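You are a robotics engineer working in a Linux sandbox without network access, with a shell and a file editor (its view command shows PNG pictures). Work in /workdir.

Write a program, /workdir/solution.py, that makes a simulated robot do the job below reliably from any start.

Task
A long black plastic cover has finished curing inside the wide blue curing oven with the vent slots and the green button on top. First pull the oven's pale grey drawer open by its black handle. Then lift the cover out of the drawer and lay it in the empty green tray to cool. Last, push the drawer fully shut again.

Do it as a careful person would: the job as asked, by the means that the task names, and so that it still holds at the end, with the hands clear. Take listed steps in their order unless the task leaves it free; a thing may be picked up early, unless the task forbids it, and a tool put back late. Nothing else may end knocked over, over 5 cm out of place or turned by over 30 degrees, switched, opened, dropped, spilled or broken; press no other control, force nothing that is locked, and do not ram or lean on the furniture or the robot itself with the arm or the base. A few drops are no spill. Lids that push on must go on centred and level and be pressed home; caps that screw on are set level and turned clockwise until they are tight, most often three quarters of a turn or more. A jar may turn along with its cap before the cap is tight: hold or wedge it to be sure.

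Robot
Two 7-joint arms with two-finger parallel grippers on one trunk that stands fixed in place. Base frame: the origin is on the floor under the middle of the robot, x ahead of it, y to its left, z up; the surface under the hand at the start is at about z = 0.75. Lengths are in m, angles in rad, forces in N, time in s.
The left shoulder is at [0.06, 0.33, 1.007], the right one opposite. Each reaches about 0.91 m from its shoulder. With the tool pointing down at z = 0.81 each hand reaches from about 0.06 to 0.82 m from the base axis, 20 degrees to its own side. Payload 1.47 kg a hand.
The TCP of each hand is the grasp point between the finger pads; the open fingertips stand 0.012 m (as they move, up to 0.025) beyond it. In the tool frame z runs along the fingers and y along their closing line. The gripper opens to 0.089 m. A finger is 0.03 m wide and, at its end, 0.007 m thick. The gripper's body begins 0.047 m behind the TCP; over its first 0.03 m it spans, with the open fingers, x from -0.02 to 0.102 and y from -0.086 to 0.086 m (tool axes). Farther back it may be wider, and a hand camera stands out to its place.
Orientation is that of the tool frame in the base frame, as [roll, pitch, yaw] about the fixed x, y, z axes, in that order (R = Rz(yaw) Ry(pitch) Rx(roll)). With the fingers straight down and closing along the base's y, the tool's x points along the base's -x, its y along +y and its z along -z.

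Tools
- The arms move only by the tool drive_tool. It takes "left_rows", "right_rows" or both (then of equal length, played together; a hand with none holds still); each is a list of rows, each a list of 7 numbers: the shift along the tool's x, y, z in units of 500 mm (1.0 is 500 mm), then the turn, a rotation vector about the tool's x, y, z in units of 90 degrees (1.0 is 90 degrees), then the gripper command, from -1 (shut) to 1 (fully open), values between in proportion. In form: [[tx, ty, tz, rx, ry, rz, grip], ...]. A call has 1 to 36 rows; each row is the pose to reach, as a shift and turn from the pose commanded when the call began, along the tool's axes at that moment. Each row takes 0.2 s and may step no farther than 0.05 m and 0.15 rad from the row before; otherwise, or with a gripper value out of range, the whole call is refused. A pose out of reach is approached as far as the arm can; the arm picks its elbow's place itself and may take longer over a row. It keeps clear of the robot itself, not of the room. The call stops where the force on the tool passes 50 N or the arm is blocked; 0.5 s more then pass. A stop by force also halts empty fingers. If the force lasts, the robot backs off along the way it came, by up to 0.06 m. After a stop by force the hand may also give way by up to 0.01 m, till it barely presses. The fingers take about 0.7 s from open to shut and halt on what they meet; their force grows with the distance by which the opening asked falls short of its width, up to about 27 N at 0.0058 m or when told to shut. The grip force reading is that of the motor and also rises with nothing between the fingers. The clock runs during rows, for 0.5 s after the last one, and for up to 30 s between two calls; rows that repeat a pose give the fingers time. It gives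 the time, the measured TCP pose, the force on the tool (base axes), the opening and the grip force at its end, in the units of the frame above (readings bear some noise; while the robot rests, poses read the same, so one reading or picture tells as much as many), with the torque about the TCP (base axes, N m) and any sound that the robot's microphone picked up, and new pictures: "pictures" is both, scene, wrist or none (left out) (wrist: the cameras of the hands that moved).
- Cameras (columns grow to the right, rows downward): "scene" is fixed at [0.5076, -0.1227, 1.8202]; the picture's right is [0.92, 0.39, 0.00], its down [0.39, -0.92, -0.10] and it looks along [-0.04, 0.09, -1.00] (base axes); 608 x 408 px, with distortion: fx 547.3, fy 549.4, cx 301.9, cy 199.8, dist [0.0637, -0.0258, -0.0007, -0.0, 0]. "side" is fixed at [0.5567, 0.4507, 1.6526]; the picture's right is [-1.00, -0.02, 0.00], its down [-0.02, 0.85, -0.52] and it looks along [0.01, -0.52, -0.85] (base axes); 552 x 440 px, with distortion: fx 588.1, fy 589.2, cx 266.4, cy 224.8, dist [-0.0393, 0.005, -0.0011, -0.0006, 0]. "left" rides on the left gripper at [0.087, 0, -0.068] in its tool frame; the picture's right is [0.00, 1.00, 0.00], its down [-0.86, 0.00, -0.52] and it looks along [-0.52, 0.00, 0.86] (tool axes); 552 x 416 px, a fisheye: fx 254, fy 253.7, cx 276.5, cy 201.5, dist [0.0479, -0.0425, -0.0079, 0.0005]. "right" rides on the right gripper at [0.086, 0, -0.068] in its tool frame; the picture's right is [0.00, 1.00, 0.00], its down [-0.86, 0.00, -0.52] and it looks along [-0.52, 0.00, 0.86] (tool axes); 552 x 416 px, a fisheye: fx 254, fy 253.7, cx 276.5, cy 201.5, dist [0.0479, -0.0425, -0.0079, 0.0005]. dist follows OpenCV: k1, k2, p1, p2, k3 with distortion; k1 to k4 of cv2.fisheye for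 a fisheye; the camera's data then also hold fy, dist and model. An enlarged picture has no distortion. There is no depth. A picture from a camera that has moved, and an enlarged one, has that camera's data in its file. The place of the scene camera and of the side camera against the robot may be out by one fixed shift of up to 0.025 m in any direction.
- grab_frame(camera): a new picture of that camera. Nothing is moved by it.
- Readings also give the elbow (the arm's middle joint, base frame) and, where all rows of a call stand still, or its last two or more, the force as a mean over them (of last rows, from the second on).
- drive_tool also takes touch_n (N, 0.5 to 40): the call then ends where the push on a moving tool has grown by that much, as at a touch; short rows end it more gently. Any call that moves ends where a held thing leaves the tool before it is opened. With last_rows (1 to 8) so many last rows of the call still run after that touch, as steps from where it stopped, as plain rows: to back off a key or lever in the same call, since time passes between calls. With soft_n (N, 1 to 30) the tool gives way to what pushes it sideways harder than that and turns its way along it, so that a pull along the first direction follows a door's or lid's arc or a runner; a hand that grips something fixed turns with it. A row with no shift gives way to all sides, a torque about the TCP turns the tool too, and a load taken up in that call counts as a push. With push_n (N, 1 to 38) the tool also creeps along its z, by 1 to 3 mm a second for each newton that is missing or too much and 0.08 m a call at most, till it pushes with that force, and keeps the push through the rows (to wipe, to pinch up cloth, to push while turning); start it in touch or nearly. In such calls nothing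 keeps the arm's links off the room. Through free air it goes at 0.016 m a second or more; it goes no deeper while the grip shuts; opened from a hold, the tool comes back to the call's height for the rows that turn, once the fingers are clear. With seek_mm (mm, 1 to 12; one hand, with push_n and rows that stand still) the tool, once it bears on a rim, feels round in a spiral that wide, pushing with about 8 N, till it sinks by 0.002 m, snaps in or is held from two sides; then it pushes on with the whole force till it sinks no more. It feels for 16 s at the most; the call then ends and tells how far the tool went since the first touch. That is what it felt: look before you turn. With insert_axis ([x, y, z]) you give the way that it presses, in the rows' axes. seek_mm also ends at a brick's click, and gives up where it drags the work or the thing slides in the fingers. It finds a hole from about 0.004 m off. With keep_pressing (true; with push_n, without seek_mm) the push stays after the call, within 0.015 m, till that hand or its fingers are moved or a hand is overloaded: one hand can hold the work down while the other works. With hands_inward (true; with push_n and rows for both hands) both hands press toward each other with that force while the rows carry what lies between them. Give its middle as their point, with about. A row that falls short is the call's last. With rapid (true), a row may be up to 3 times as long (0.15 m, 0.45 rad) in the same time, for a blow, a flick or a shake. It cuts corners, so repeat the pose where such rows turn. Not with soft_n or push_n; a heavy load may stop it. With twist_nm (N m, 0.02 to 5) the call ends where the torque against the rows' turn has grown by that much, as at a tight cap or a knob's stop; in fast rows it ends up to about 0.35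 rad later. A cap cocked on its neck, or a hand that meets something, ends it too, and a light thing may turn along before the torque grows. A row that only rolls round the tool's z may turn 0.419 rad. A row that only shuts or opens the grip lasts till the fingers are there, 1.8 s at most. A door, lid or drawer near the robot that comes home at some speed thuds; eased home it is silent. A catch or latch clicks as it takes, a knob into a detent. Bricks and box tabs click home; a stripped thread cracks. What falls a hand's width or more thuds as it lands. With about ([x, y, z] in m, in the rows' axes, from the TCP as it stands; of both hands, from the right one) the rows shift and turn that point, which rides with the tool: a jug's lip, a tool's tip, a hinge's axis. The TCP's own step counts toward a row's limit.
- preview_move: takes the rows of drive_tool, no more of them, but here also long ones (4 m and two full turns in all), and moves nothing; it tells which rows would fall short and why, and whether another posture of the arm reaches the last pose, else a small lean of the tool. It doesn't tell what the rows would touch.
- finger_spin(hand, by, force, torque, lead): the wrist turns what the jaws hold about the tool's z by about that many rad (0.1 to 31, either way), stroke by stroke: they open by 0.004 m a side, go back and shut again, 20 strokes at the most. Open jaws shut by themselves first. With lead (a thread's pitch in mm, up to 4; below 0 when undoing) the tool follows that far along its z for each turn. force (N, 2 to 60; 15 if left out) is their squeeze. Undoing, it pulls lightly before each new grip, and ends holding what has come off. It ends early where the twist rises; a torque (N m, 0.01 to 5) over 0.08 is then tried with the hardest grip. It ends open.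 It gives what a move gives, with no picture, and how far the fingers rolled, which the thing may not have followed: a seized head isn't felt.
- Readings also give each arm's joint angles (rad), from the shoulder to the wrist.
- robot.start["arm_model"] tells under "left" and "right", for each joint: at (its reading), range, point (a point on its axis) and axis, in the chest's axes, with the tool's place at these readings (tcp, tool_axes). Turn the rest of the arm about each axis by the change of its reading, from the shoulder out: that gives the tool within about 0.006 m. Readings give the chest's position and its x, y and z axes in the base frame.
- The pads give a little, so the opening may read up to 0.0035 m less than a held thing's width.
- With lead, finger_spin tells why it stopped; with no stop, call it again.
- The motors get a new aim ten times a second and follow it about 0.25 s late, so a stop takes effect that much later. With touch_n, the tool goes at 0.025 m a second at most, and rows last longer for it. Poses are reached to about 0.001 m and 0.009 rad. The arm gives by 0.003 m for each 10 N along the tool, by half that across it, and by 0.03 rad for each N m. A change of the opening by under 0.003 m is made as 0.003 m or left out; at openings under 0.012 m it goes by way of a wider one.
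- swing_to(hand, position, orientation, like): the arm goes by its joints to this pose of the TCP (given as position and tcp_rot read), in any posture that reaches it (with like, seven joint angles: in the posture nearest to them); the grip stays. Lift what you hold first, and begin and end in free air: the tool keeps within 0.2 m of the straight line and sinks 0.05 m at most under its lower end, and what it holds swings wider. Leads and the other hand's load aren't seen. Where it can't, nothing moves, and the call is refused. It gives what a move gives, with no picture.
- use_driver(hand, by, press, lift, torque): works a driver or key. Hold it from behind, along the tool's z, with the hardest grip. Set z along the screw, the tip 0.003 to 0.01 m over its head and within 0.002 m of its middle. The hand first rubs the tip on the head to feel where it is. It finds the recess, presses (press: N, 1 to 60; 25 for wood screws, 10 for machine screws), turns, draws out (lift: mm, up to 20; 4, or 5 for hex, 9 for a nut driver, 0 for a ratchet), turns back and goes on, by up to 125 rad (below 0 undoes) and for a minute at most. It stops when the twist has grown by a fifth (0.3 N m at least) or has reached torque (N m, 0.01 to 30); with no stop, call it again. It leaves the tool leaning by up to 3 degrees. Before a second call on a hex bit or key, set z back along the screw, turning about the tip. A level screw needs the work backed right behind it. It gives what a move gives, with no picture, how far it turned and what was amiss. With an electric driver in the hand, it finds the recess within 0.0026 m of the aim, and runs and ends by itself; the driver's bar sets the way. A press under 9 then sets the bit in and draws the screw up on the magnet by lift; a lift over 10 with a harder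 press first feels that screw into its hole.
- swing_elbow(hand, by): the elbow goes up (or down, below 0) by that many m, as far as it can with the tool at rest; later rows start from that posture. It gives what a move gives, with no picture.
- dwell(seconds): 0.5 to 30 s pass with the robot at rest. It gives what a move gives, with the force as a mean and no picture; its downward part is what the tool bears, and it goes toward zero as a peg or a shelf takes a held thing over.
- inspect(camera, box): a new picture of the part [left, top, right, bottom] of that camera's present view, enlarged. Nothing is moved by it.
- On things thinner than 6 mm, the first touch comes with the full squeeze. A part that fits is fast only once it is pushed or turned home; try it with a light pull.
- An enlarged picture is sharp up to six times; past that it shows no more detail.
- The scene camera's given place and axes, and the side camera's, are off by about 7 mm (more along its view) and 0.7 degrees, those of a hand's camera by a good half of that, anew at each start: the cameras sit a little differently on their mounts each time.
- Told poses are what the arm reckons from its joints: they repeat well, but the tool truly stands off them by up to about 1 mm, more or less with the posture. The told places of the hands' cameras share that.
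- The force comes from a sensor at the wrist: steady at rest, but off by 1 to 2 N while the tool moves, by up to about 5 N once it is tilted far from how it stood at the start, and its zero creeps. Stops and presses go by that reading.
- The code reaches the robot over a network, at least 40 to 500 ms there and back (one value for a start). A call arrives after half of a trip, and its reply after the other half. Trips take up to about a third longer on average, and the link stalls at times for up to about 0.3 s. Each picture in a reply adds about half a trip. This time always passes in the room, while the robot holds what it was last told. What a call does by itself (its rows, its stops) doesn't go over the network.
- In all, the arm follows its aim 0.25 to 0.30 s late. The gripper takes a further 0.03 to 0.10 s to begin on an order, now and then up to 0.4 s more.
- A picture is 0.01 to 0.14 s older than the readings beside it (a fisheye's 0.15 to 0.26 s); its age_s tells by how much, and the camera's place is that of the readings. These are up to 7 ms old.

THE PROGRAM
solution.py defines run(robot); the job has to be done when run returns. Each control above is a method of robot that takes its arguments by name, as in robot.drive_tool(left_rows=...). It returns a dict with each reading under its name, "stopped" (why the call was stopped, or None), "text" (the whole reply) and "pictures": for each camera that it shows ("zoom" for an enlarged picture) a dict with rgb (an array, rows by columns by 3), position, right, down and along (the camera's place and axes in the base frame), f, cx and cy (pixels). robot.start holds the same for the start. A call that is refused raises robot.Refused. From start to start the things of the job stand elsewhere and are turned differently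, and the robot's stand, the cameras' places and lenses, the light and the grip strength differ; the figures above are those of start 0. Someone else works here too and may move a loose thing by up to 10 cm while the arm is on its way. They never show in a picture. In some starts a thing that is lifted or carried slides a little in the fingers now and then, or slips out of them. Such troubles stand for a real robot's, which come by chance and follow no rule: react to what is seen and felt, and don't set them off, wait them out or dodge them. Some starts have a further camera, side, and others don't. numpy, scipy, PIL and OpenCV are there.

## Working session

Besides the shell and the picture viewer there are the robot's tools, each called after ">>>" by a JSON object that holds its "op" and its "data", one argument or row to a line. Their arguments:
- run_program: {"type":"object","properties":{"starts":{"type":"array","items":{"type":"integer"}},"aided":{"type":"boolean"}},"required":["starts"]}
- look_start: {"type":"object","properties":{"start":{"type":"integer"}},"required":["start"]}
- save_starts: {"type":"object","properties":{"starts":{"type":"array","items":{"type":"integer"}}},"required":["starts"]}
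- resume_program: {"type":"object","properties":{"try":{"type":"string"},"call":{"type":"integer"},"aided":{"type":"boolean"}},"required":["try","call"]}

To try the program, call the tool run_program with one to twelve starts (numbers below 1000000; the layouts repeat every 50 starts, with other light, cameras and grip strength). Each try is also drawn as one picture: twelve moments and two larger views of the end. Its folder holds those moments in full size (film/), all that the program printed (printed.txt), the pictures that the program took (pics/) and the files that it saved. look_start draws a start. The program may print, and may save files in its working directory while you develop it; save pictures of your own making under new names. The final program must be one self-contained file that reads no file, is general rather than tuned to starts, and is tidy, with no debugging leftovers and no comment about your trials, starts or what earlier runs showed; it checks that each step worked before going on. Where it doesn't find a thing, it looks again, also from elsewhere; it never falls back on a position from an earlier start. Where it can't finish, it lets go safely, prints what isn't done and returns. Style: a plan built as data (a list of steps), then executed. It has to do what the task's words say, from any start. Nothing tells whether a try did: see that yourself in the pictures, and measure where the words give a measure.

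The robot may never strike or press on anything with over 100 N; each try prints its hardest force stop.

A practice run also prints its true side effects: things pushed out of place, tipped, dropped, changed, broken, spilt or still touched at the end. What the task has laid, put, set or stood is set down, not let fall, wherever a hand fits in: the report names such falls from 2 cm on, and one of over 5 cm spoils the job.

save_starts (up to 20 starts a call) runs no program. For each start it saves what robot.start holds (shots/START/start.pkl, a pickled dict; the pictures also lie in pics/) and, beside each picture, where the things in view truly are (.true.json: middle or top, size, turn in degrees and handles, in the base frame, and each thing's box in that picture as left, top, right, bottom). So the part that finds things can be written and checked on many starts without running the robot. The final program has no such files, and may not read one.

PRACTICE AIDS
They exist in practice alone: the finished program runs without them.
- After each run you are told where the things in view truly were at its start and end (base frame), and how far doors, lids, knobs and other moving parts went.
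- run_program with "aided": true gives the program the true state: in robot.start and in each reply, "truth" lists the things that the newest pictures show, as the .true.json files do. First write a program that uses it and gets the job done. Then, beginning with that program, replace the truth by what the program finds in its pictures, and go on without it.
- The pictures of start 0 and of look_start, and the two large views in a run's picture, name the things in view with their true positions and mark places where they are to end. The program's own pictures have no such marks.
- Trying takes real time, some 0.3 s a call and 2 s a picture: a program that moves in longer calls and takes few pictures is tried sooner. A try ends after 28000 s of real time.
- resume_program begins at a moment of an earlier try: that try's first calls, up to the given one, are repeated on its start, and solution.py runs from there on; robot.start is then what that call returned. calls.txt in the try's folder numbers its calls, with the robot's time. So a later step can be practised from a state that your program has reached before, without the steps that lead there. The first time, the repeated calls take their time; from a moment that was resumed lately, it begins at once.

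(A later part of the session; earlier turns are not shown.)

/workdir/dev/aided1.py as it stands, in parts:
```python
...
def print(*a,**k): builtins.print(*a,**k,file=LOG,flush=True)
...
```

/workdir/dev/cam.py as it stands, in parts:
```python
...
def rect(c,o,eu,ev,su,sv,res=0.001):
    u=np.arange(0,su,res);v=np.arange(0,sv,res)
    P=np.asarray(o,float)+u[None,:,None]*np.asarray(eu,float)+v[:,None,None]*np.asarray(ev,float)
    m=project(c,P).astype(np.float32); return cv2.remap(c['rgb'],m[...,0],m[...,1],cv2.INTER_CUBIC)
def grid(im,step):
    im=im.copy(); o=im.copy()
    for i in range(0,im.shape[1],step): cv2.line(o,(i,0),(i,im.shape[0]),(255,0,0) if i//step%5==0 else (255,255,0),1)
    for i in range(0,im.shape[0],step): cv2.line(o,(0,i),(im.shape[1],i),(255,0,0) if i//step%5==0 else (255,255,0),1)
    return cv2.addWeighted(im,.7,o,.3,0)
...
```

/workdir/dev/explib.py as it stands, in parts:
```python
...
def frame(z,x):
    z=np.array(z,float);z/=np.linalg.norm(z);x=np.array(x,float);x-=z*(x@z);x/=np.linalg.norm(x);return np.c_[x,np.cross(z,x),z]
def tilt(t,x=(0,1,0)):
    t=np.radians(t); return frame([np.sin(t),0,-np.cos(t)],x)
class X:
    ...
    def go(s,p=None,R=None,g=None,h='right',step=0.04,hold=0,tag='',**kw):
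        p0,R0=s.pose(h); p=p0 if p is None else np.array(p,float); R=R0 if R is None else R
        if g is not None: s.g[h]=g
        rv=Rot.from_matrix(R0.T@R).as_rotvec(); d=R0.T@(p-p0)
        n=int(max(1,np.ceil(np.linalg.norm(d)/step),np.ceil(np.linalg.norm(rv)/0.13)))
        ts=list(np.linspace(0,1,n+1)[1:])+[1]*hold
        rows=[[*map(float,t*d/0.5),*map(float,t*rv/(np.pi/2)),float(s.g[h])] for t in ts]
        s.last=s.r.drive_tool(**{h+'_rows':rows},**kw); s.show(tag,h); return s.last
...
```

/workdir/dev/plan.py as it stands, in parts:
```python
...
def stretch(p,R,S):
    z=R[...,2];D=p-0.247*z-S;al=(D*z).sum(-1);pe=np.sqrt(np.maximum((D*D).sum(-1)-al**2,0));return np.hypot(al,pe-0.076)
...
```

```bash
cd /workdir; ls shots/21 shots/21/pics runs/005_start21 runs/005_start21/film; python3 - <<'EOF'
import json,glob
f=sorted(glob.glob('shots/21/pics/*scene.true.json'))[0]
T=json.load(open(f))
for t in (T if isinstance(T,list) else T.get('things',T)): print({k:v for k,v in t.items() if k!='box'})
EOF
```

```text
runs/005_start21:
calls.txt
film
film.png
pics
printed.txt
r_back2.pkl
r_carry.pkl
r_carryleft.pkl
r_end.pkl
r_front.pkl
r_left.pkl
r_lift1.pkl
r_lift2.pkl
r_look.pkl
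r_over.pkl
r_pinch.pkl
r_placed.pkl
r_pre.pkl
r_pre2.pkl
r_set.pkl
r_survey.pkl
solution.py

runs/005_start21/film:
00_0s.png
01_6s.png
02_11s.png
03_22s.png
04_29s.png
05_34s.png
06_48s.png
07_54s.png
08_59s.png
09_69s.png
10_75s.png
11_75s.png

shots/21:
pics
start.pkl

shots/21/pics:
000_left.json
000_left.png
000_left.true.json
000_right.json
000_right.png
000_right.true.json
000_scene.json
000_scene.png
000_scene.true.json
000_side.json
000_side.png
000_side.true.json
{'name': 'curing box drawer', 'centre': [0.838, -0.02, 0.784], 'handles': [[0.753, -0.02, 0.802]], 'moves': 'slides', 'axis': [-1.0, 0.0, 0.0], 'now': 0.0, 'shut_open': [0.0, 0.17]}
{'name': 'black yoke cover', 'centre': [0.927, -0.062, 0.78], 'size': [0.2, 0.07, 0.022], 'yaw': -98.0, 'tilt': 0, 'foot_top_z': [0.769, 0.791]}
{'name': 'green pass tray', 'top': [0.405, 0.15, 0.754], 'size': [0.134, 0.294], 'yaw': 0.0}
{'name': 'driver board', 'centre': [0.437, -0.14, 0.762], 'size': [0.094, 0.268, 0.023], 'yaw': -88.0, 'tilt': 0, 'foot_top_z': [0.75, 0.773]}
{'name': 'lamp head', 'centre': [0.625, -0.175, 0.778], 'size': [0.056, 0.056, 0.056], 'yaw': -100.0, 'tilt': 0, 'foot_top_z': [0.75, 0.806]}
{'name': 'lamp head', 'centre': [0.615, -0.1, 0.778], 'size': [0.056, 0.056, 0.056], 'yaw': -82.0, 'tilt': 0, 'foot_top_z': [0.75, 0.806]}
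{'name': 'green pass tray', 'centre': [0.405, 0.15, 0.765], 'size': [0.15, 0.31, 0.03], 'yaw': 0.0, 'tilt': 0, 'foot_top_z': [0.75, 0.78]}
{'name': 'sponge', 'centre': [0.59, 0.005, 0.765], 'corners': [[0.617, -0.037, 0.777], [0.617, 0.047, 0.753], [0.563, 0.047, 0.777], [0.563, -0.037, 0.777]], 'top_z': 0.78}
{'name': 'board brush', 'centre': [0.595, 0.13, 0.767], 'size': [0.095, 0.036, 0.034], 'yaw': -90.0, 'tilt': 0, 'foot_top_z': [0.75, 0.784]}
{'name': 'white-dot hub bearing', 'centre': [0.64, 0.315, 0.775], 'moves': 'slides', 'axis': [0.0, 0.0, -1.0], 'now': 0.0, 'shut_open': [0.0, 0.007]}
{'name': 'white-dot spindle hub', 'centre': [0.64, 0.315, 0.761], 'size': [0.04, 0.04, 0.022], 'yaw': -90.0, 'tilt': 0, 'foot_top_z': [0.75, 0.772]}
{'name': 'white spacer', 'centre': [0.678, 0.262, 0.768], 'size': [0.016, 0.015, 0.036], 'yaw': -90.0, 'tilt': 0, 'foot_top_z': [0.75, 0.786]}
{'name': 'alcohol pad', 'centre': [0.661, 0.1, 0.757], 'size': [0.12, 0.06, 0.014], 'yaw': -90.0, 'tilt': 0, 'foot_top_z': [0.75, 0.764]}
{'name': 'curing box start button', 'centre': [0.84, -0.14, 0.88], 'moves': 'slides', 'axis': [0.0, 0.0, -1.0], 'now': -0.0, 'shut_open': [0.0, 0.004]}
{'name': 'yellow-dot hub bearing', 'centre': [0.645, 0.375, 0.775], 'moves': 'slides', 'axis': [0.0, 0.0, -1.0], 'now': 0.0, 'shut_open': [0.0, 0.007]}
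{'name': 'yellow-dot spindle hub', 'centre': [0.645, 0.375, 0.761], 'size': [0.04, 0.04, 0.022], 'yaw': -90.0, 'tilt': 0, 'foot_top_z': [0.75, 0.772]}
```

```bash
cd /workdir; python3 - <<'EOF'
import pickle,cv2,numpy as np
ims=[]
for s in (21,26):
    row=[]
    for t in ('survey','front','look'):
        L=pickle.load(open(f'runs/005_start{s}/r_{t}.pkl','rb')); row.append(L['pictures']['right']['rgb'])
    ims.append(np.hstack(row))
cv2.imwrite('dev/a.png',np.vstack(ims)[...,::-1])
EOF
```

```text
(no output)
```

View /workdir/dev/a.png

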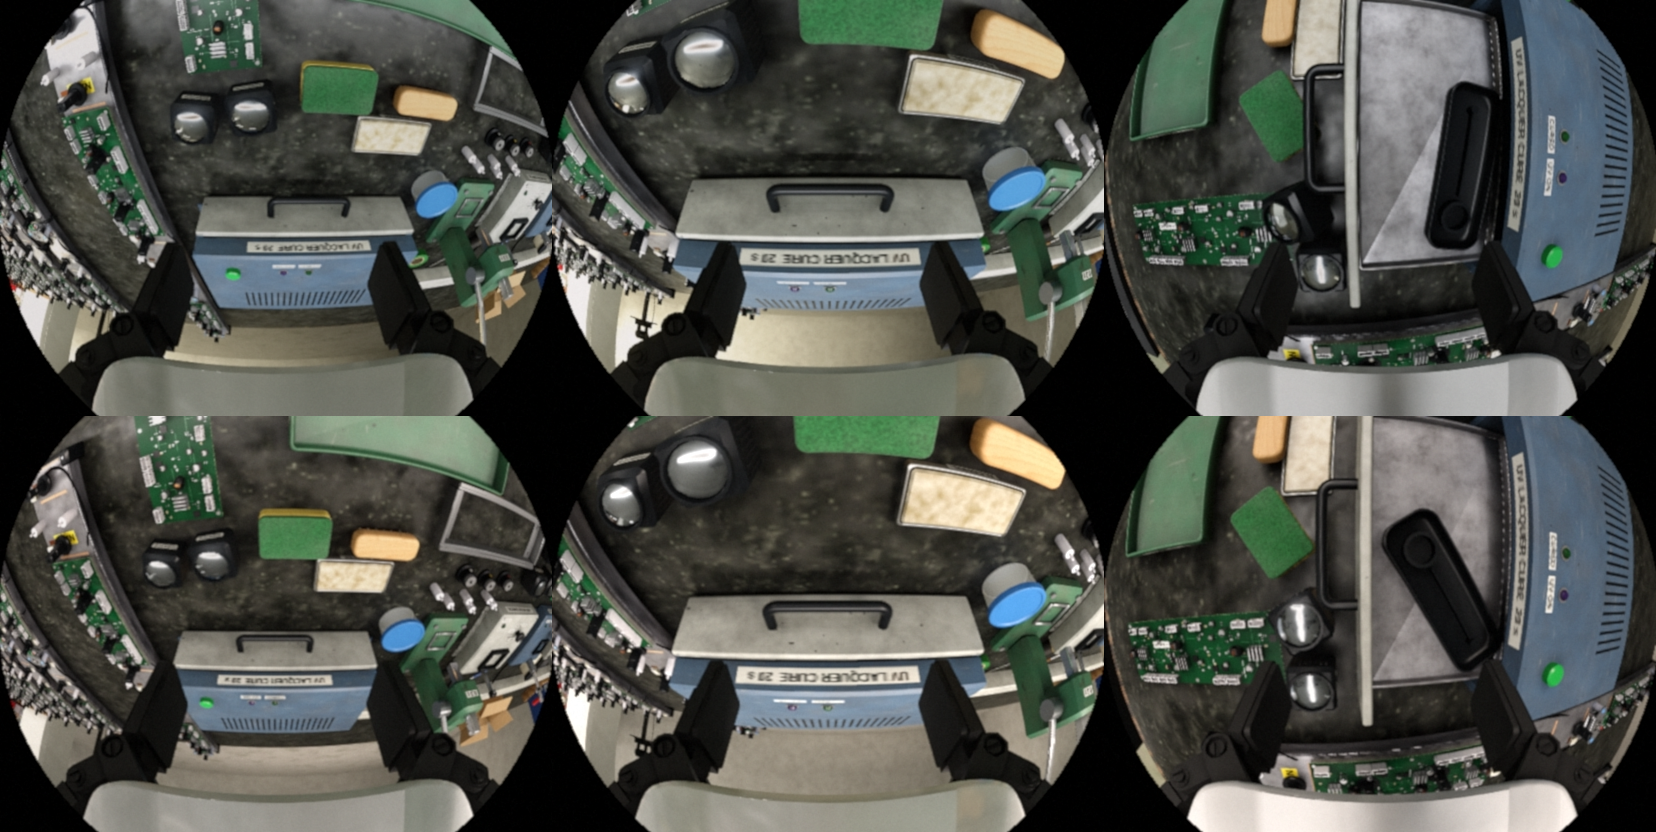

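```bash
cd /workdir; cat > dev/t2.py <<'EOF'
import sys; sys.path.insert(0,'dev')
from cam import *
import glob
L=pickle.load(open('runs/005_start21/r_survey.pkl','rb'))
S=pickle.load(open('shots/21/start.pkl','rb'))
cs=[L['pictures']['right'],S['pictures']['scene'],S['pictures']['right'],S['pictures']['left']]
ims=[grid(rect(c,(0.9,0.5,0.755),(0,-1,0),(-1,0,0),0.9,0.8,0.00125),40) for c in cs]
cv2.imwrite('dev/a.png',np.vstack([np.hstack(ims[:2]),np.hstack(ims[2:])])[...,::-1])
for d in sorted(glob.glob('runs/006_*')):
    K={}
    for t in 'left survey front pre look over pinch lift1 lift2 carry carryleft set placed pre2 back2 end'.split():
        try: L=pickle.load(open(f'{d}/r_{t}.pkl','rb'))
        except: continue
        for th in L.get('truth',[]):
            if th['name'] in('lamp head','curing box drawer','black yoke cover') or 'centre' not in th: continue
            c=np.array(th['centre'])
            if th['name'] in K and np.linalg.norm(c-K[th['name']])>0.003: print(d,t,th['name'],K[th['name']],c)
            K[th['name']]=c
EOF
python3 dev/t2.py
```

```text
runs/006_start10 front white spacer [0.678 0.262 0.768] [0.699 0.299 0.768]
runs/006_start10 pre white spacer [0.699 0.299 0.768] [0.678 0.262 0.768]
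runs/006_start10 pre white spacer [0.678 0.262 0.768] [0.699 0.299 0.768]
runs/006_start10 over white spacer [0.699 0.299 0.768] [0.678 0.262 0.768]
runs/006_start10 pinch white spacer [0.678 0.262 0.768] [0.699 0.299 0.768]
runs/006_start10 lift1 white spacer [0.699 0.299 0.768] [0.678 0.262 0.768]
runs/006_start10 lift1 white spacer [0.678 0.262 0.768] [0.699 0.299 0.768]
runs/006_start10 lift2 white spacer [0.699 0.299 0.768] [0.678 0.262 0.768]
runs/006_start10 back2 white spacer [0.678 0.262 0.768] [0.699 0.299 0.768]
runs/006_start11 front white spacer [0.678 0.212 0.768] [0.699 0.249 0.768]
runs/006_start11 pre white spacer [0.699 0.249 0.768] [0.678 0.212 0.768]
runs/006_start11 pre white spacer [0.678 0.212 0.768] [0.699 0.249 0.768]
runs/006_start11 over white spacer [0.699 0.249 0.768] [0.678 0.212 0.768]
runs/006_start11 over white spacer [0.678 0.212 0.768] [0.699 0.249 0.768]
runs/006_start11 pinch white spacer [0.699 0.249 0.768] [0.678 0.212 0.768]
runs/006_start11 pinch white spacer [0.678 0.212 0.768] [0.699 0.249 0.768]
runs/006_start11 pinch white spacer [0.699 0.249 0.768] [0.687 0.291 0.768]
runs/006_start11 lift1 white spacer [0.687 0.291 0.768] [0.678 0.212 0.768]
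runs/006_start11 lift1 white spacer [0.678 0.212 0.768] [0.699 0.249 0.768]
runs/006_start11 lift1 white spacer [0.699 0.249 0.768] [0.687 0.291 0.768]
runs/006_start11 lift2 white spacer [0.687 0.291 0.768] [0.678 0.212 0.768]
runs/006_start11 lift2 white spacer [0.678 0.212 0.768] [0.699 0.249 0.768]
runs/006_start11 pre2 white spacer [0.699 0.249 0.768] [0.678 0.212 0.768]
runs/006_start11 back2 white spacer [0.678 0.212 0.768] [0.699 0.249 0.768]
runs/006_start12 front white spacer [0.778 0.162 0.768] [0.799 0.199 0.768]
runs/006_start12 pre white spacer [0.799 0.199 0.768] [0.778 0.162 0.768]
runs/006_start12 pre white spacer [0.778 0.162 0.768] [0.799 0.199 0.768]
runs/006_start12 over white spacer [0.799 0.199 0.768] [0.778 0.162 0.768]
runs/006_start12 pinch white spacer [0.778 0.162 0.768] [0.799 0.199 0.768]
runs/006_start12 lift1 white spacer [0.799 0.199 0.768] [0.778 0.162 0.768]
runs/006_start12 lift1 white spacer [0.778 0.162 0.768] [0.799 0.199 0.768]
runs/006_start12 lift2 white spacer [0.799 0.199 0.768] [0.778 0.162 0.768]
runs/006_start12 back2 white spacer [0.778 0.162 0.768] [0.799 0.199 0.768]
runs/006_start13 front white spacer [0.678 0.212 0.768] [0.699 0.249 0.768]
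runs/006_start13 pre white spacer [0.699 0.249 0.768] [0.678 0.212 0.768]
runs/006_start13 pre white spacer [0.678 0.212 0.768] [0.699 0.249 0.768]
runs/006_start13 pinch white spacer [0.699 0.249 0.768] [0.678 0.212 0.768]
runs/006_start13 back2 white spacer [0.678 0.212 0.768] [0.699 0.249 0.768]
runs/006_start15 left motor pinion [0.518 0.625 0.782] [0.618 0.615 0.782]
runs/006_start15 survey motor pinion [0.618 0.615 0.782] [0.518 0.625 0.782]
runs/006_start15 pre white spacer [0.678 0.162 0.768] [0.699 0.199 0.768]
runs/006_start15 over white spacer [0.699 0.199 0.768] [0.678 0.162 0.768]
runs/006_start15 pinch white spacer [0.678 0.162 0.768] [0.699 0.199 0.768]
runs/006_start15 lift1 white spacer [0.699 0.199 0.768] [0.678 0.162 0.768]
runs/006_start15 lift1 white spacer [0.678 0.162 0.768] [0.699 0.199 0.768]
runs/006_start15 lift2 white spacer [0.699 0.199 0.768] [0.678 0.162 0.768]
runs/006_start15 lift2 white spacer [0.678 0.162 0.768] [0.699 0.199 0.768]
runs/006_start15 carry motor pinion [0.518 0.625 0.782] [0.618 0.615 0.782]
runs/006_start15 carryleft motor pinion [0.618 0.615 0.782] [0.518 0.625 0.782]
runs/006_start15 carryleft motor pinion [0.518 0.625 0.782] [0.618 0.615 0.782]
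runs/006_start15 set motor pinion [0.618 0.615 0.782] [0.518 0.625 0.782]
runs/006_start15 set motor pinion [0.518 0.625 0.782] [0.618 0.615 0.782]
runs/006_start15 placed motor pinion [0.618 0.615 0.782] [0.518 0.625 0.782]
runs/006_start15 placed motor pinion [0.518 0.625 0.782] [0.618 0.615 0.782]
runs/006_start15 pre2 motor pinion [0.618 0.615 0.782] [0.518 0.625 0.782]
runs/006_start15 pre2 white spacer [0.699 0.199 0.768] [0.678 0.162 0.768]
runs/006_start15 back2 white spacer [0.678 0.162 0.768] [0.699 0.199 0.768]
runs/006_start19 front white spacer [0.728 0.212 0.768] [0.749 0.249 0.768]
runs/006_start19 pre white spacer [0.749 0.249 0.768] [0.728 0.212 0.768]
runs/006_start19 pre white spacer [0.728 0.212 0.768] [0.749 0.249 0.768]
runs/006_start19 over white spacer [0.749 0.249 0.768] [0.728 0.212 0.768]
runs/006_start19 over white spacer [0.728 0.212 0.768] [0.749 0.249 0.768]
runs/006_start19 pinch white spacer [0.749 0.249 0.768] [0.728 0.212 0.768]
runs/006_start19 pinch white spacer [0.728 0.212 0.768] [0.749 0.249 0.768]
runs/006_start19 lift1 white spacer [0.749 0.249 0.768] [0.728 0.212 0.768]
runs/006_start19 lift1 white spacer [0.728 0.212 0.768] [0.749 0.249 0.768]
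runs/006_start19 lift2 white spacer [0.749 0.249 0.768] [0.728 0.212 0.768]
runs/006_start19 lift2 white spacer [0.728 0.212 0.768] [0.749 0.249 0.768]
runs/006_start19 set white spacer [0.749 0.249 0.768] [0.728 0.212 0.768]
runs/006_start19 back2 white spacer [0.728 0.212 0.768] [0.749 0.249 0.768]
runs/006_start2 front white spacer [0.728 0.212 0.768] [0.749 0.249 0.768]
runs/006_start2 pre white spacer [0.749 0.249 0.768] [0.728 0.212 0.768]
runs/006_start2 pre white spacer [0.728 0.212 0.768] [0.749 0.249 0.768]
runs/006_start2 over white spacer [0.749 0.249 0.768] [0.728 0.212 0.768]
runs/006_start2 pinch white spacer [0.728 0.212 0.768] [0.749 0.249 0.768]
runs/006_start2 lift1 white spacer [0.749 0.249 0.768] [0.728 0.212 0.768]
runs/006_start2 lift1 white spacer [0.728 0.212 0.768] [0.749 0.249 0.768]
runs/006_start2 lift2 white spacer [0.749 0.249 0.768] [0.728 0.212 0.768]
runs/006_start2 back2 white spacer [0.728 0.212 0.768] [0.749 0.249 0.768]
runs/006_start3 front white spacer [0.728 0.262 0.768] [0.749 0.299 0.768]
runs/006_start3 pre white spacer [0.749 0.299 0.768] [0.728 0.262 0.768]
runs/006_start3 pre white spacer [0.728 0.262 0.768] [0.749 0.299 0.768]
runs/006_start3 over white spacer [0.749 0.299 0.768] [0.728 0.262 0.768]
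runs/006_start3 over white spacer [0.728 0.262 0.768] [0.749 0.299 0.768]
runs/006_start3 pinch white spacer [0.749 0.299 0.768] [0.728 0.262 0.768]
runs/006_start3 pinch white spacer [0.728 0.262 0.768] [0.749 0.299 0.768]
runs/006_start3 lift1 white spacer [0.749 0.299 0.768] [0.728 0.262 0.768]
runs/006_start3 lift1 white spacer [0.728 0.262 0.768] [0.749 0.299 0.768]
runs/006_start3 lift2 white spacer [0.749 0.299 0.768] [0.728 0.262 0.768]
runs/006_start3 lift2 white spacer [0.728 0.262 0.768] [0.749 0.299 0.768]
runs/006_start3 pre2 white spacer [0.749 0.299 0.768] [0.728 0.262 0.768]
runs/006_start3 back2 white spacer [0.728 0.262 0.768] [0.749 0.299 0.768]
runs/006_start4 front white spacer [0.728 0.212 0.768] [0.749 0.249 0.768]
runs/006_start4 pre white spacer [0.749 0.249 0.768] [0.728 0.212 0.768]
runs/006_start4 pre white spacer [0.728 0.212 0.768] [0.749 0.249 0.768]
runs/006_start4 over white spacer [0.749 0.249 0.768] [0.728 0.212 0.768]
runs/006_start4 over white spacer [0.728 0.212 0.768] [0.749 0.249 0.768]
runs/006_start4 pinch white spacer [0.749 0.249 0.768] [0.728 0.212 0.768]
runs/006_start4 pinch white spacer [0.728 0.212 0.768] [0.749 0.249 0.768]
runs/006_start4 lift1 white spacer [0.749 0.249 0.768] [0.728 0.212 0.768]
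runs/006_start4 lift1 white spacer [0.728 0.212 0.768] [0.749 0.249 0.768]
runs/006_start4 lift2 white spacer [0.749 0.249 0.768] [0.728 0.212 0.768]
runs/006_start4 lift2 white spacer [0.728 0.212 0.768] [0.749 0.249 0.768]
runs/006_start4 pre2 white spacer [0.749 0.249 0.768] [0.728 0.212 0.768]
runs/006_start4 back2 white spacer [0.728 0.212 0.768] [0.749 0.249 0.768]
runs/006_start7 front white spacer [0.678 0.262 0.768] [0.699 0.299 0.768]
runs/006_start7 pre white spacer [0.699 0.299 0.768] [0.678 0.262 0.768]
runs/006_start7 pre white spacer [0.678 0.262 0.768] [0.699 0.299 0.768]
runs/006_start7 over white spacer [0.699 0.299 0.768] [0.678 0.262 0.768]
runs/006_start7 over white spacer [0.678 0.262 0.768] [0.699 0.299 0.768]
runs/006_start7 pinch white spacer [0.699 0.299 0.768] [0.678 0.262 0.768]
runs/006_start7 pinch white spacer [0.678 0.262 0.768] [0.699 0.299 0.768]
runs/006_start7 lift1 white spacer [0.699 0.299 0.768] [0.678 0.262 0.768]
runs/006_start7 lift1 white spacer [0.678 0.262 0.768] [0.699 0.299 0.768]
runs/006_start7 lift2 white spacer [0.699 0.299 0.768] [0.678 0.262 0.768]
runs/006_start7 lift2 white spacer [0.678 0.262 0.768] [0.699 0.299 0.768]
runs/006_start7 carry white spacer [0.699 0.299 0.768] [0.678 0.262 0.768]
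runs/006_start7 back2 white spacer [0.678 0.262 0.768] [0.699 0.299 0.768]
runs/006_start8 front white spacer [0.728 0.262 0.768] [0.749 0.299 0.768]
runs/006_start8 pre white spacer [0.749 0.299 0.768] [0.728 0.262 0.768]
runs/006_start8 pre white spacer [0.728 0.262 0.768] [0.749 0.299 0.768]
runs/006_start8 over white spacer [0.749 0.299 0.768] [0.728 0.262 0.768]
runs/006_start8 over white spacer [0.728 0.262 0.768] [0.749 0.299 0.768]
runs/006_start8 pinch white spacer [0.749 0.299 0.768] [0.728 0.262 0.768]
runs/006_start8 pinch white spacer [0.728 0.262 0.768] [0.749 0.299 0.768]
runs/006_start8 lift1 white spacer [0.749 0.299 0.768] [0.728 0.262 0.768]
runs/006_start8 lift1 white spacer [0.728 0.262 0.768] [0.749 0.299 0.768]
runs/006_start8 lift2 white spacer [0.749 0.299 0.768] [0.728 0.262 0.768]
runs/006_start8 lift2 white spacer [0.728 0.262 0.768] [0.749 0.299 0.768]
runs/006_start9 front white spacer [0.678 0.212 0.768] [0.699 0.249 0.768]
runs/006_start9 pre white spacer [0.699 0.249 0.768] [0.678 0.212 0.768]
runs/006_start9 pre white spacer [0.678 0.212 0.768] [0.699 0.249 0.768]
runs/006_start9 over white spacer [0.699 0.249 0.768] [0.678 0.212 0.768]
runs/006_start9 over white spacer [0.678 0.212 0.768] [0.699 0.249 0.768]
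runs/006_start9 pinch white spacer [0.699 0.249 0.768] [0.678 0.212 0.768]
runs/006_start9 pinch white spacer [0.678 0.212 0.768] [0.699 0.249 0.768]
runs/006_start9 lift1 white spacer [0.699 0.249 0.768] [0.678 0.212 0.768]
runs/006_start9 lift1 white spacer [0.678 0.212 0.768] [0.699 0.249 0.768]
runs/006_start9 lift2 white spacer [0.699 0.249 0.768] [0.678 0.212 0.768]
runs/006_start9 lift2 white spacer [0.678 0.212 0.768] [0.699 0.249 0.768]
runs/006_start9 pre2 white spacer [0.699 0.249 0.768] [0.678 0.212 0.768]
runs/006_start9 back2 white spacer [0.678 0.212 0.768] [0.699 0.249 0.768]
```

View /workdir/dev/a.png

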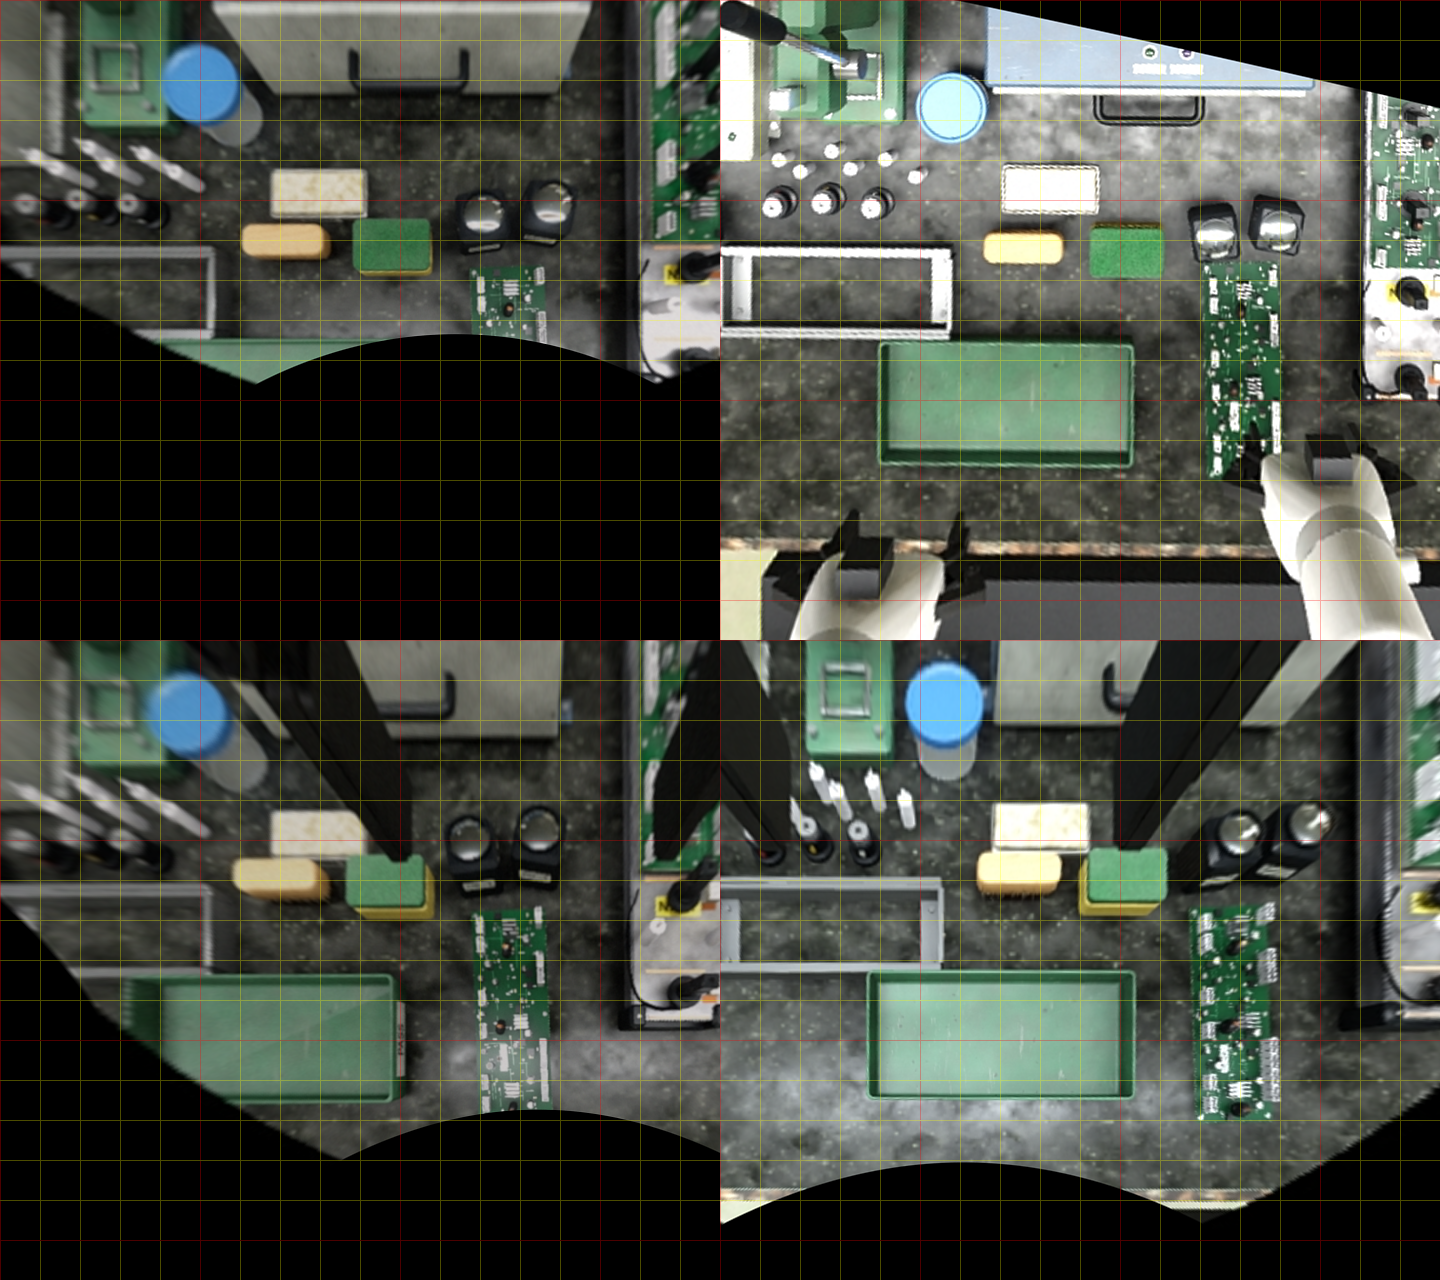

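```bash
cd /workdir; cat dev/kin.py; cat > dev/t2.py <<'EOF'
import sys; sys.path.insert(0,'dev')
import pickle,json,glob,numpy as np
from plan import *
from explib import frame
S=pickle.load(open('shots/21/start.pkl','rb'))
for h in('left','right'): print(h,[j['range'] for j in S['arm_model'][h]['joints']] if 'joints' in S['arm_model'][h] else S['arm_model'][h])
def truth(s):
    K={}
    for f in glob.glob(f'shots/{s}/pics/*.true.json'):
        T=json.load(open(f))
        for t in (T if isinstance(T,list) else T.get('things',T)):
            if 'centre' in t: K[t['name']]=t
    return K
for s in range(30):
    K=truth(s)
    if 'alcohol pad' not in K or 'curing box drawer' not in K: print(s,'?'); continue
    H=np.array(K['curing box drawer']['handles'][0]); P=np.array(K['alcohol pad']['centre']); g=P[0]-H[0]+.177
    if g<.005: continue
    o=[]
    for sh,sg in((np.array([.06,-.33,1.007]),1),(np.array([.06,.33,1.007]),-1)):
        o.append([round(float(stretch(np.r_[P[:2],.775],frame([0,sg*np.sin(a),-np.cos(a)],(0,1,0)),sh)),3) for a in np.radians([0,15,30])])
    print(s,H,P,round(g,3),o)
EOF
python3 dev/t2.py
```

```text
import numpy as np,pickle
from scipy.spatial.transform import Rotation as Rot
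from scipy.optimize import least_squares
class Arm:
    def __init__(s,start,hand):
        m=start['arm_model'][hand]; s.at=np.array(m['at']); s.rng=np.array(m['range']); s.pt=np.array(m['point']); s.ax=np.array(m['axis']); s.ax/=np.linalg.norm(s.ax,axis=1)[:,None]
        s.tcp=np.array(m['tcp']); s.R=np.array(m['tool_axes']).T; s.c=np.array(start['chest position'])
    def fk(s,q,full=False):
        R=np.eye(3);p=np.zeros(3);pts=[]
        for i in range(7):
            pts.append(R@s.pt[i]+p+s.c)
            Ri=Rot.from_rotvec(s.ax[i]*(q[i]-s.at[i])).as_matrix()
            p=p+R@(s.pt[i]-Ri@s.pt[i]); R=R@Ri
        out=(R@s.tcp+p+s.c,R@s.R)
        return out+(np.array(pts),) if full else out
    def ik(s,p,R,q0,w=0.003):
        def f(q):
            a,b=s.fk(q); return np.r_[a-p,0.3*Rot.from_matrix(b@R.T).as_rotvec(),w*(q-q0)]
        r=least_squares(f,np.clip(q0,s.rng[:,0]+.04,s.rng[:,1]-.04),bounds=(s.rng[:,0]+.03,s.rng[:,1]-.03))
        return r.x,np.linalg.norm(r.fun[:3]),np.linalg.norm(r.fun[3:6])/.3
    def track(s,p,R,q,n=10):
        p0,R0=s.fk(q); rv=Rot.from_matrix(R0.T@R).as_rotvec()
        for t in np.linspace(0,1,n+1)[1:]:
            q,e,a=s.ik(p0+t*(p-p0),R0@Rot.from_rotvec(t*rv).as_matrix(),q)
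        return q,e,a
def frame(z,x):
    z=np.array(z,float);z/=np.linalg.norm(z);x=np.array(x,float);x-=z*(x@z);x/=np.linalg.norm(x);return np.c_[x,np.cross(z,x),z]Traceback (most recent call last):
  File "/workdir/dev/t2.py", line 3, in <module>
    from plan import *
  File "/workdir/dev/plan.py", line 2, in <module>
    UP=np.array([0,0,1.])
       ^^
NameError: name 'np' is not defined
```

```bash
cd /workdir; sed -i '1i import numpy as np\nfrom scipy.spatial.transform import Rotation as Rot' dev/plan.py; python3 dev/t2.py 2>&1 | cut -c1-700
```

```text
left {'at': [0.6723, -0.33702, -0.27367, 2.18777, -0.09303, 1.28055, -2.7016], 'range': [[-3.05433, 3.05433], [-2.02458, 2.05949], [-3.05433, 3.05433], [-0.05236, 3.15905], [-3.05433, 3.05433], [-1.65806, 3.10669], [-3.05433, 3.05433]], 'point': [[0.06, 0.33, 0.0], [0.06, 0.33, 0.0], [-0.0158, 0.3903, 0.2765], [0.0304, 0.3717, 0.2932], [0.3503, 0.229, 0.2691], [0.3503, 0.229, 0.2691], [0.419, 0.1966, 0.1721]], 'axis': [[0.0, 0.0, -1.0], [0.6228, 0.7824, 0.0], [0.2587, -0.2059, -0.9437], [0.4001, 0.9121, -0.0894], [-0.8668, 0.4082, 0.2864], [0.426, 0.9047, -0.0005], [0.0004, 0.0003, 1.0]], 'slides': [False, False, False, False, False, False, False], 'tcp': [0.419, 0.1966, 0.0223], 'tool_axes'
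right {'at': [0.71192, -0.10228, -0.33283, 2.14623, -0.03787, 1.09205, -2.74331], 'range': [[-3.05433, 3.05433], [-2.02458, 2.05949], [-3.05433, 3.05433], [-0.05236, 3.15905], [-3.05433, 3.05433], [-1.65806, 3.10669], [-3.05433, 3.05433]], 'point': [[0.06, -0.33, 0.0], [0.06, -0.33, 0.0], [0.0374, -0.3495, 0.2915], [0.0859, -0.3303, 0.2965], [0.4002, -0.2013, 0.2076], [0.4002, -0.2013, 0.2076], [0.4703, -0.1719, 0.1106]], 'axis': [[0.0, 0.0, 1.0], [-0.6533, 0.7571, 0.0], [-0.0773, -0.0667, 0.9948], [-0.3713, 0.9279, 0.0334], [0.8183, 0.344, -0.4605], [-0.3876, 0.9218, -0.0002], [0.0002, -0.0001, -1.0]], 'slides': [False, False, False, False, False, False, False], 'tcp': [0.4703, -0.1719, -0.
1 [ 0.803 -0.02   0.802] [0.698 0.1   0.757] 0.072 [[0.694, 0.66, 0.634], [0.602, 0.583, 0.572]]
5 [ 0.753 -0.02   0.802] [0.633 0.1   0.757] 0.057 [[0.641, 0.605, 0.577], [0.542, 0.521, 0.508]]
6 [ 0.803 -0.12   0.802] [0.703 0.    0.757] 0.077 [[0.647, 0.62, 0.601], [0.647, 0.62, 0.601]]
8 ?
14 [ 0.803 -0.02   0.802] [0.657 0.1   0.757] 0.031 [[0.66, 0.625, 0.598], [0.564, 0.544, 0.531]]
17 [ 0.803 -0.07   0.802] [0.677 0.05  0.757] 0.051 [[0.649, 0.618, 0.594], [0.602, 0.578, 0.562]]
18 [ 0.803 -0.02   0.802] [0.668 0.1   0.757] 0.042 [[0.669, 0.634, 0.608], [0.574, 0.554, 0.542]]
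20 ?
21 [ 0.753 -0.02   0.802] [0.661 0.1   0.757] 0.085 [[0.663, 0.628, 0.602], [0.568, 0.548, 0.535]]
22 ?
23 [ 0.853 -0.12   0.802] [0.72  0.    0.757] 0.044 [[0.662, 0.636, 0.617], [0.662, 0.636, 0.617]]
24 ?
25 [ 0.803 -0.07   0.802] [0.691 0.05  0.757] 0.065 [[0.661, 0.63, 0.607], [0.615, 0.591, 0.575]]
26 [ 0.803 -0.07   0.802] [0.707 0.05  0.757] 0.081 [[0.675, 0.645, 0.622], [0.629, 0.606, 0.591]]
27 [ 0.853 -0.02   0.802] [0.699 0.1   0.757] 0.023 [[0.694, 0.661, 0.635], [0.603, 0.584, 0.573]]
29 [ 0.753 -0.07   0.802] [0.66  0.05  0.757] 0.084 [[0.634, 0.603, 0.579], [0.586, 0.562, 0.545]]
```

```bash
cd /workdir; cat > solution.py <<'EOF'
import numpy as np,pickle
exec(open('/workdir/dev/explib.py').read()) if False else None
EOF
cat dev/explib.py > solution.py; cat >> solution.py <<'EOF'
import builtins
LOG=open('log.txt','w')
def print(*a,**k): builtins.print(*a,**k,file=LOG,flush=True)
def run(robot):
    x=X(robot); H=np.array([.753,-.02,.802])
    x.go([0.40,0.45,1.05],frame([0.1,-0.5,-1],(-1,0,0)),h='left',tag='left')
    x.go([0.56,-0.14,0.88],tilt(25,(-1,0,0)),tag='a',hold=2,pictures='wrist')
    pickle.dump(robot.inspect(camera='right',box=[180,60,380,260]),open('z_a.pkl','wb'))
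    x.go([0.60,0.10,0.87],tilt(15,(-1,0,0)),tag='b',hold=2,pictures='wrist')
    pickle.dump(robot.inspect(camera='right',box=[160,60,380,280]),open('z_b.pkl','wb'))
    x.go([0.62,-0.10,0.88],frame([0,0,-1],(0,1,0)),tag='c',hold=2,pictures='wrist')
    pickle.dump(robot.inspect(camera='right',box=[180,40,380,240]),open('z_c.pkl','wb'))
    print(robot.preview_move(right_rows=[[0,0.9,0,0,0,0,1]]))
    print(robot.preview_move(right_rows=[[0,0.1,0,0,0,0,1]]))
EOF
```

```text
(no output)
```

>>> {"op": "run_program", "data": {
  "starts": [21],
  "aided": true
}}

```text
start 21: the program ran to its end; ended at 13 s after 9 calls; force stops 0; side effects: none; picture: runs/007_start21/film.png
truly, at the start (base frame, m): curing box drawer middle [0.838, -0.02, 0.784], slid to 0.0 (shut 0.0, open 0.17); black yoke cover middle [0.927, -0.062, 0.78], turned -98.0 degrees; green pass tray top [0.405, 0.15, 0.754], turned 0.0 degrees; driver board middle [0.437, -0.14, 0.762], turned -88.0 degrees; lamp head middle [0.625, -0.175, 0.778], turned -100.0 degrees; lamp head middle [0.615, -0.1, 0.778], turned -82.0 degrees; green pass tray middle [0.405, 0.15, 0.765], turned 0.0 degrees; sponge middle [0.59, 0.005, 0.765]; board brush middle [0.595, 0.13, 0.767], turned -90.0 degrees; white-dot hub bearing middle [0.64, 0.315, 0.775], slid to 0.0 (shut 0.0, open 0.007); white-dot spindle hub middle [0.64, 0.315, 0.761], turned -90.0 degrees; white spacer middle [0.678, 0.262, 0.768], turned -90.0 degrees; alcohol pad middle [0.661, 0.1, 0.757], turned -90.0 degrees; curing box start button middle [0.84, -0.14, 0.88], slid to -0.0 (shut 0.0, open 0.004); yellow-dot hub bearing middle [0.645, 0.375, 0.775], slid to 0.0 (shut 0.0, open 0.007); yellow-dot spindle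 hub middle [0.645, 0.375, 0.761], turned -90.0 degrees
truly, at the end (base frame, m): curing box drawer middle [0.838, -0.02, 0.784], slid to 0.0 (shut 0.0, open 0.17); black yoke cover middle [0.927, -0.062, 0.78], turned -98.0 degrees; green pass tray top [0.405, 0.15, 0.754], turned 0.0 degrees; lamp head middle [0.615, -0.1, 0.778], turned -82.0 degrees; lamp head middle [0.625, -0.175, 0.778], turned -100.0 degrees; sponge middle [0.59, 0.005, 0.765]; curing box start button middle [0.84, -0.14, 0.88], slid to -0.0 (shut 0.0, open 0.004); driver board middle [0.437, -0.14, 0.762], turned -88.0 degrees; alcohol pad middle [0.661, 0.1, 0.757], turned -90.0 degrees; board brush middle [0.595, 0.13, 0.767], turned -90.0 degrees; lamp head middle [0.525, 0.545, 0.778], turned -84.0 degrees; lamp head middle [0.52, 0.615, 0.778], turned -84.0 degrees; green pass tray middle [0.405, 0.15, 0.765], turned 0.0 degrees; lid middle [0.765, 0.215, 0.791], turned -90.0 degrees; lamp head middle [0.615, 0.535, 0.778], turned -87.0 degrees; parts tub middle [0.765, 0.215, 0.771], turned -90.0 degrees
truly, parts that move: curing box drawer slides from 0 (shut) to 170 (open) mm: 0 at the start, 0 to 0 on the way, 0 at the end; white-dot hub bearing slides from 0 (shut) to 7 (open) mm: 0 at the start, 0 to 0 on the way, 0 at the end; curing box start button slides from 0 (shut) to 4 (open) mm: -0 at the start, -0 to -0 on the way, -0 at the end; yellow-dot hub bearing slides from 0 (shut) to 7 (open) mm: 0 at the start, 0 to 0 on the way, 0 at the end; red-dot hub bearing slides from 0 (shut) to 7 (open) mm: 0 at the start, 0 to 0 on the way, 0 at the end
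```

```bash
cd /workdir; tail -2 runs/007_start21/log.txt | cut -c1-900; python3 - <<'EOF'
import pickle,cv2,numpy as np
ims=[cv2.resize(pickle.load(open(f'runs/007_start21/z_{t}.pkl','rb'))['pictures']['zoom']['rgb'],(520,520)) for t in 'abc']
im=np.hstack(ims); im=(255*(im/255.)**0.7).astype(np.uint8)
cv2.imwrite('dev/a.png',im[...,::-1])
EOF
```

```text
     {'stopped': None, 'text': 'right hand would fall short: row 1 (row 1: the arm is stretched; short by 0.335 m and 0.0 rad; no clear posture reaches the last pose from here)', 'right hand would fall short': 'row 1 (row 1: the arm is stretched; short by 0.335 m and 0.0 rad; no clear posture reaches the last pose from here)', 'truth': [{'name': 'curing box drawer', 'centre': [0.838, -0.02, 0.784], 'handles': [[0.753, -0.02, 0.802]], 'moves': 'slides', 'axis': [-1.0, 0.0, 0.0], 'now': 0.0, 'shut_open': [0.0, 0.17]}, {'name': 'black yoke cover', 'centre': [0.927, -0.062, 0.78], 'size': [0.2, 0.07, 0.022], 'yaw': -98.0, 'tilt': 0, 'foot_top_z': [0.769, 0.791]}, {'name': 'green pass tray', 'top': [0.405, 0.15, 0.754], 'size': [0.134, 0.294], 'yaw': 0.0}, {'name': 'lamp head', 'centre': [0.615, -0.1, 0.778], 'size': [0.056, 0.056, 0.056], 'yaw': -82.0, 'tilt': 0, 'foot_top_z': [0.75, 0.806]}
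{'stopped': None, 'text': 'every row is in reach', 'every row is in reach': '', 'truth': [{'name': 'curing box drawer', 'centre': [0.838, -0.02, 0.784], 'handles': [[0.753, -0.02, 0.802]], 'moves': 'slides', 'axis': [-1.0, 0.0, 0.0], 'now': 0.0, 'shut_open': [0.0, 0.17]}, {'name': 'black yoke cover', 'centre': [0.927, -0.062, 0.78], 'size': [0.2, 0.07, 0.022], 'yaw': -98.0, 'tilt': 0, 'foot_top_z': [0.769, 0.791]}, {'name': 'green pass tray', 'top': [0.405, 0.15, 0.754], 'size': [0.134, 0.294], 'yaw': 0.0}, {'name': 'lamp head', 'centre': [0.615, -0.1, 0.778], 'size': [0.056, 0.056, 0.056], 'yaw': -82.0, 'tilt': 0, 'foot_top_z': [0.75, 0.806]}, {'name': 'lamp head', 'centre': [0.625, -0.175, 0.778], 'size': [0.056, 0.056, 0.056], 'yaw': -100.0, 'tilt': 0, 'foot_top_z': [0.75, 0.806]}, {'name': 'sponge', 'centre': [0.59, 0.005, 0.765], 'corners': [[0.617, -0.037, 0.777], [0.617, 0.047, 0.
```

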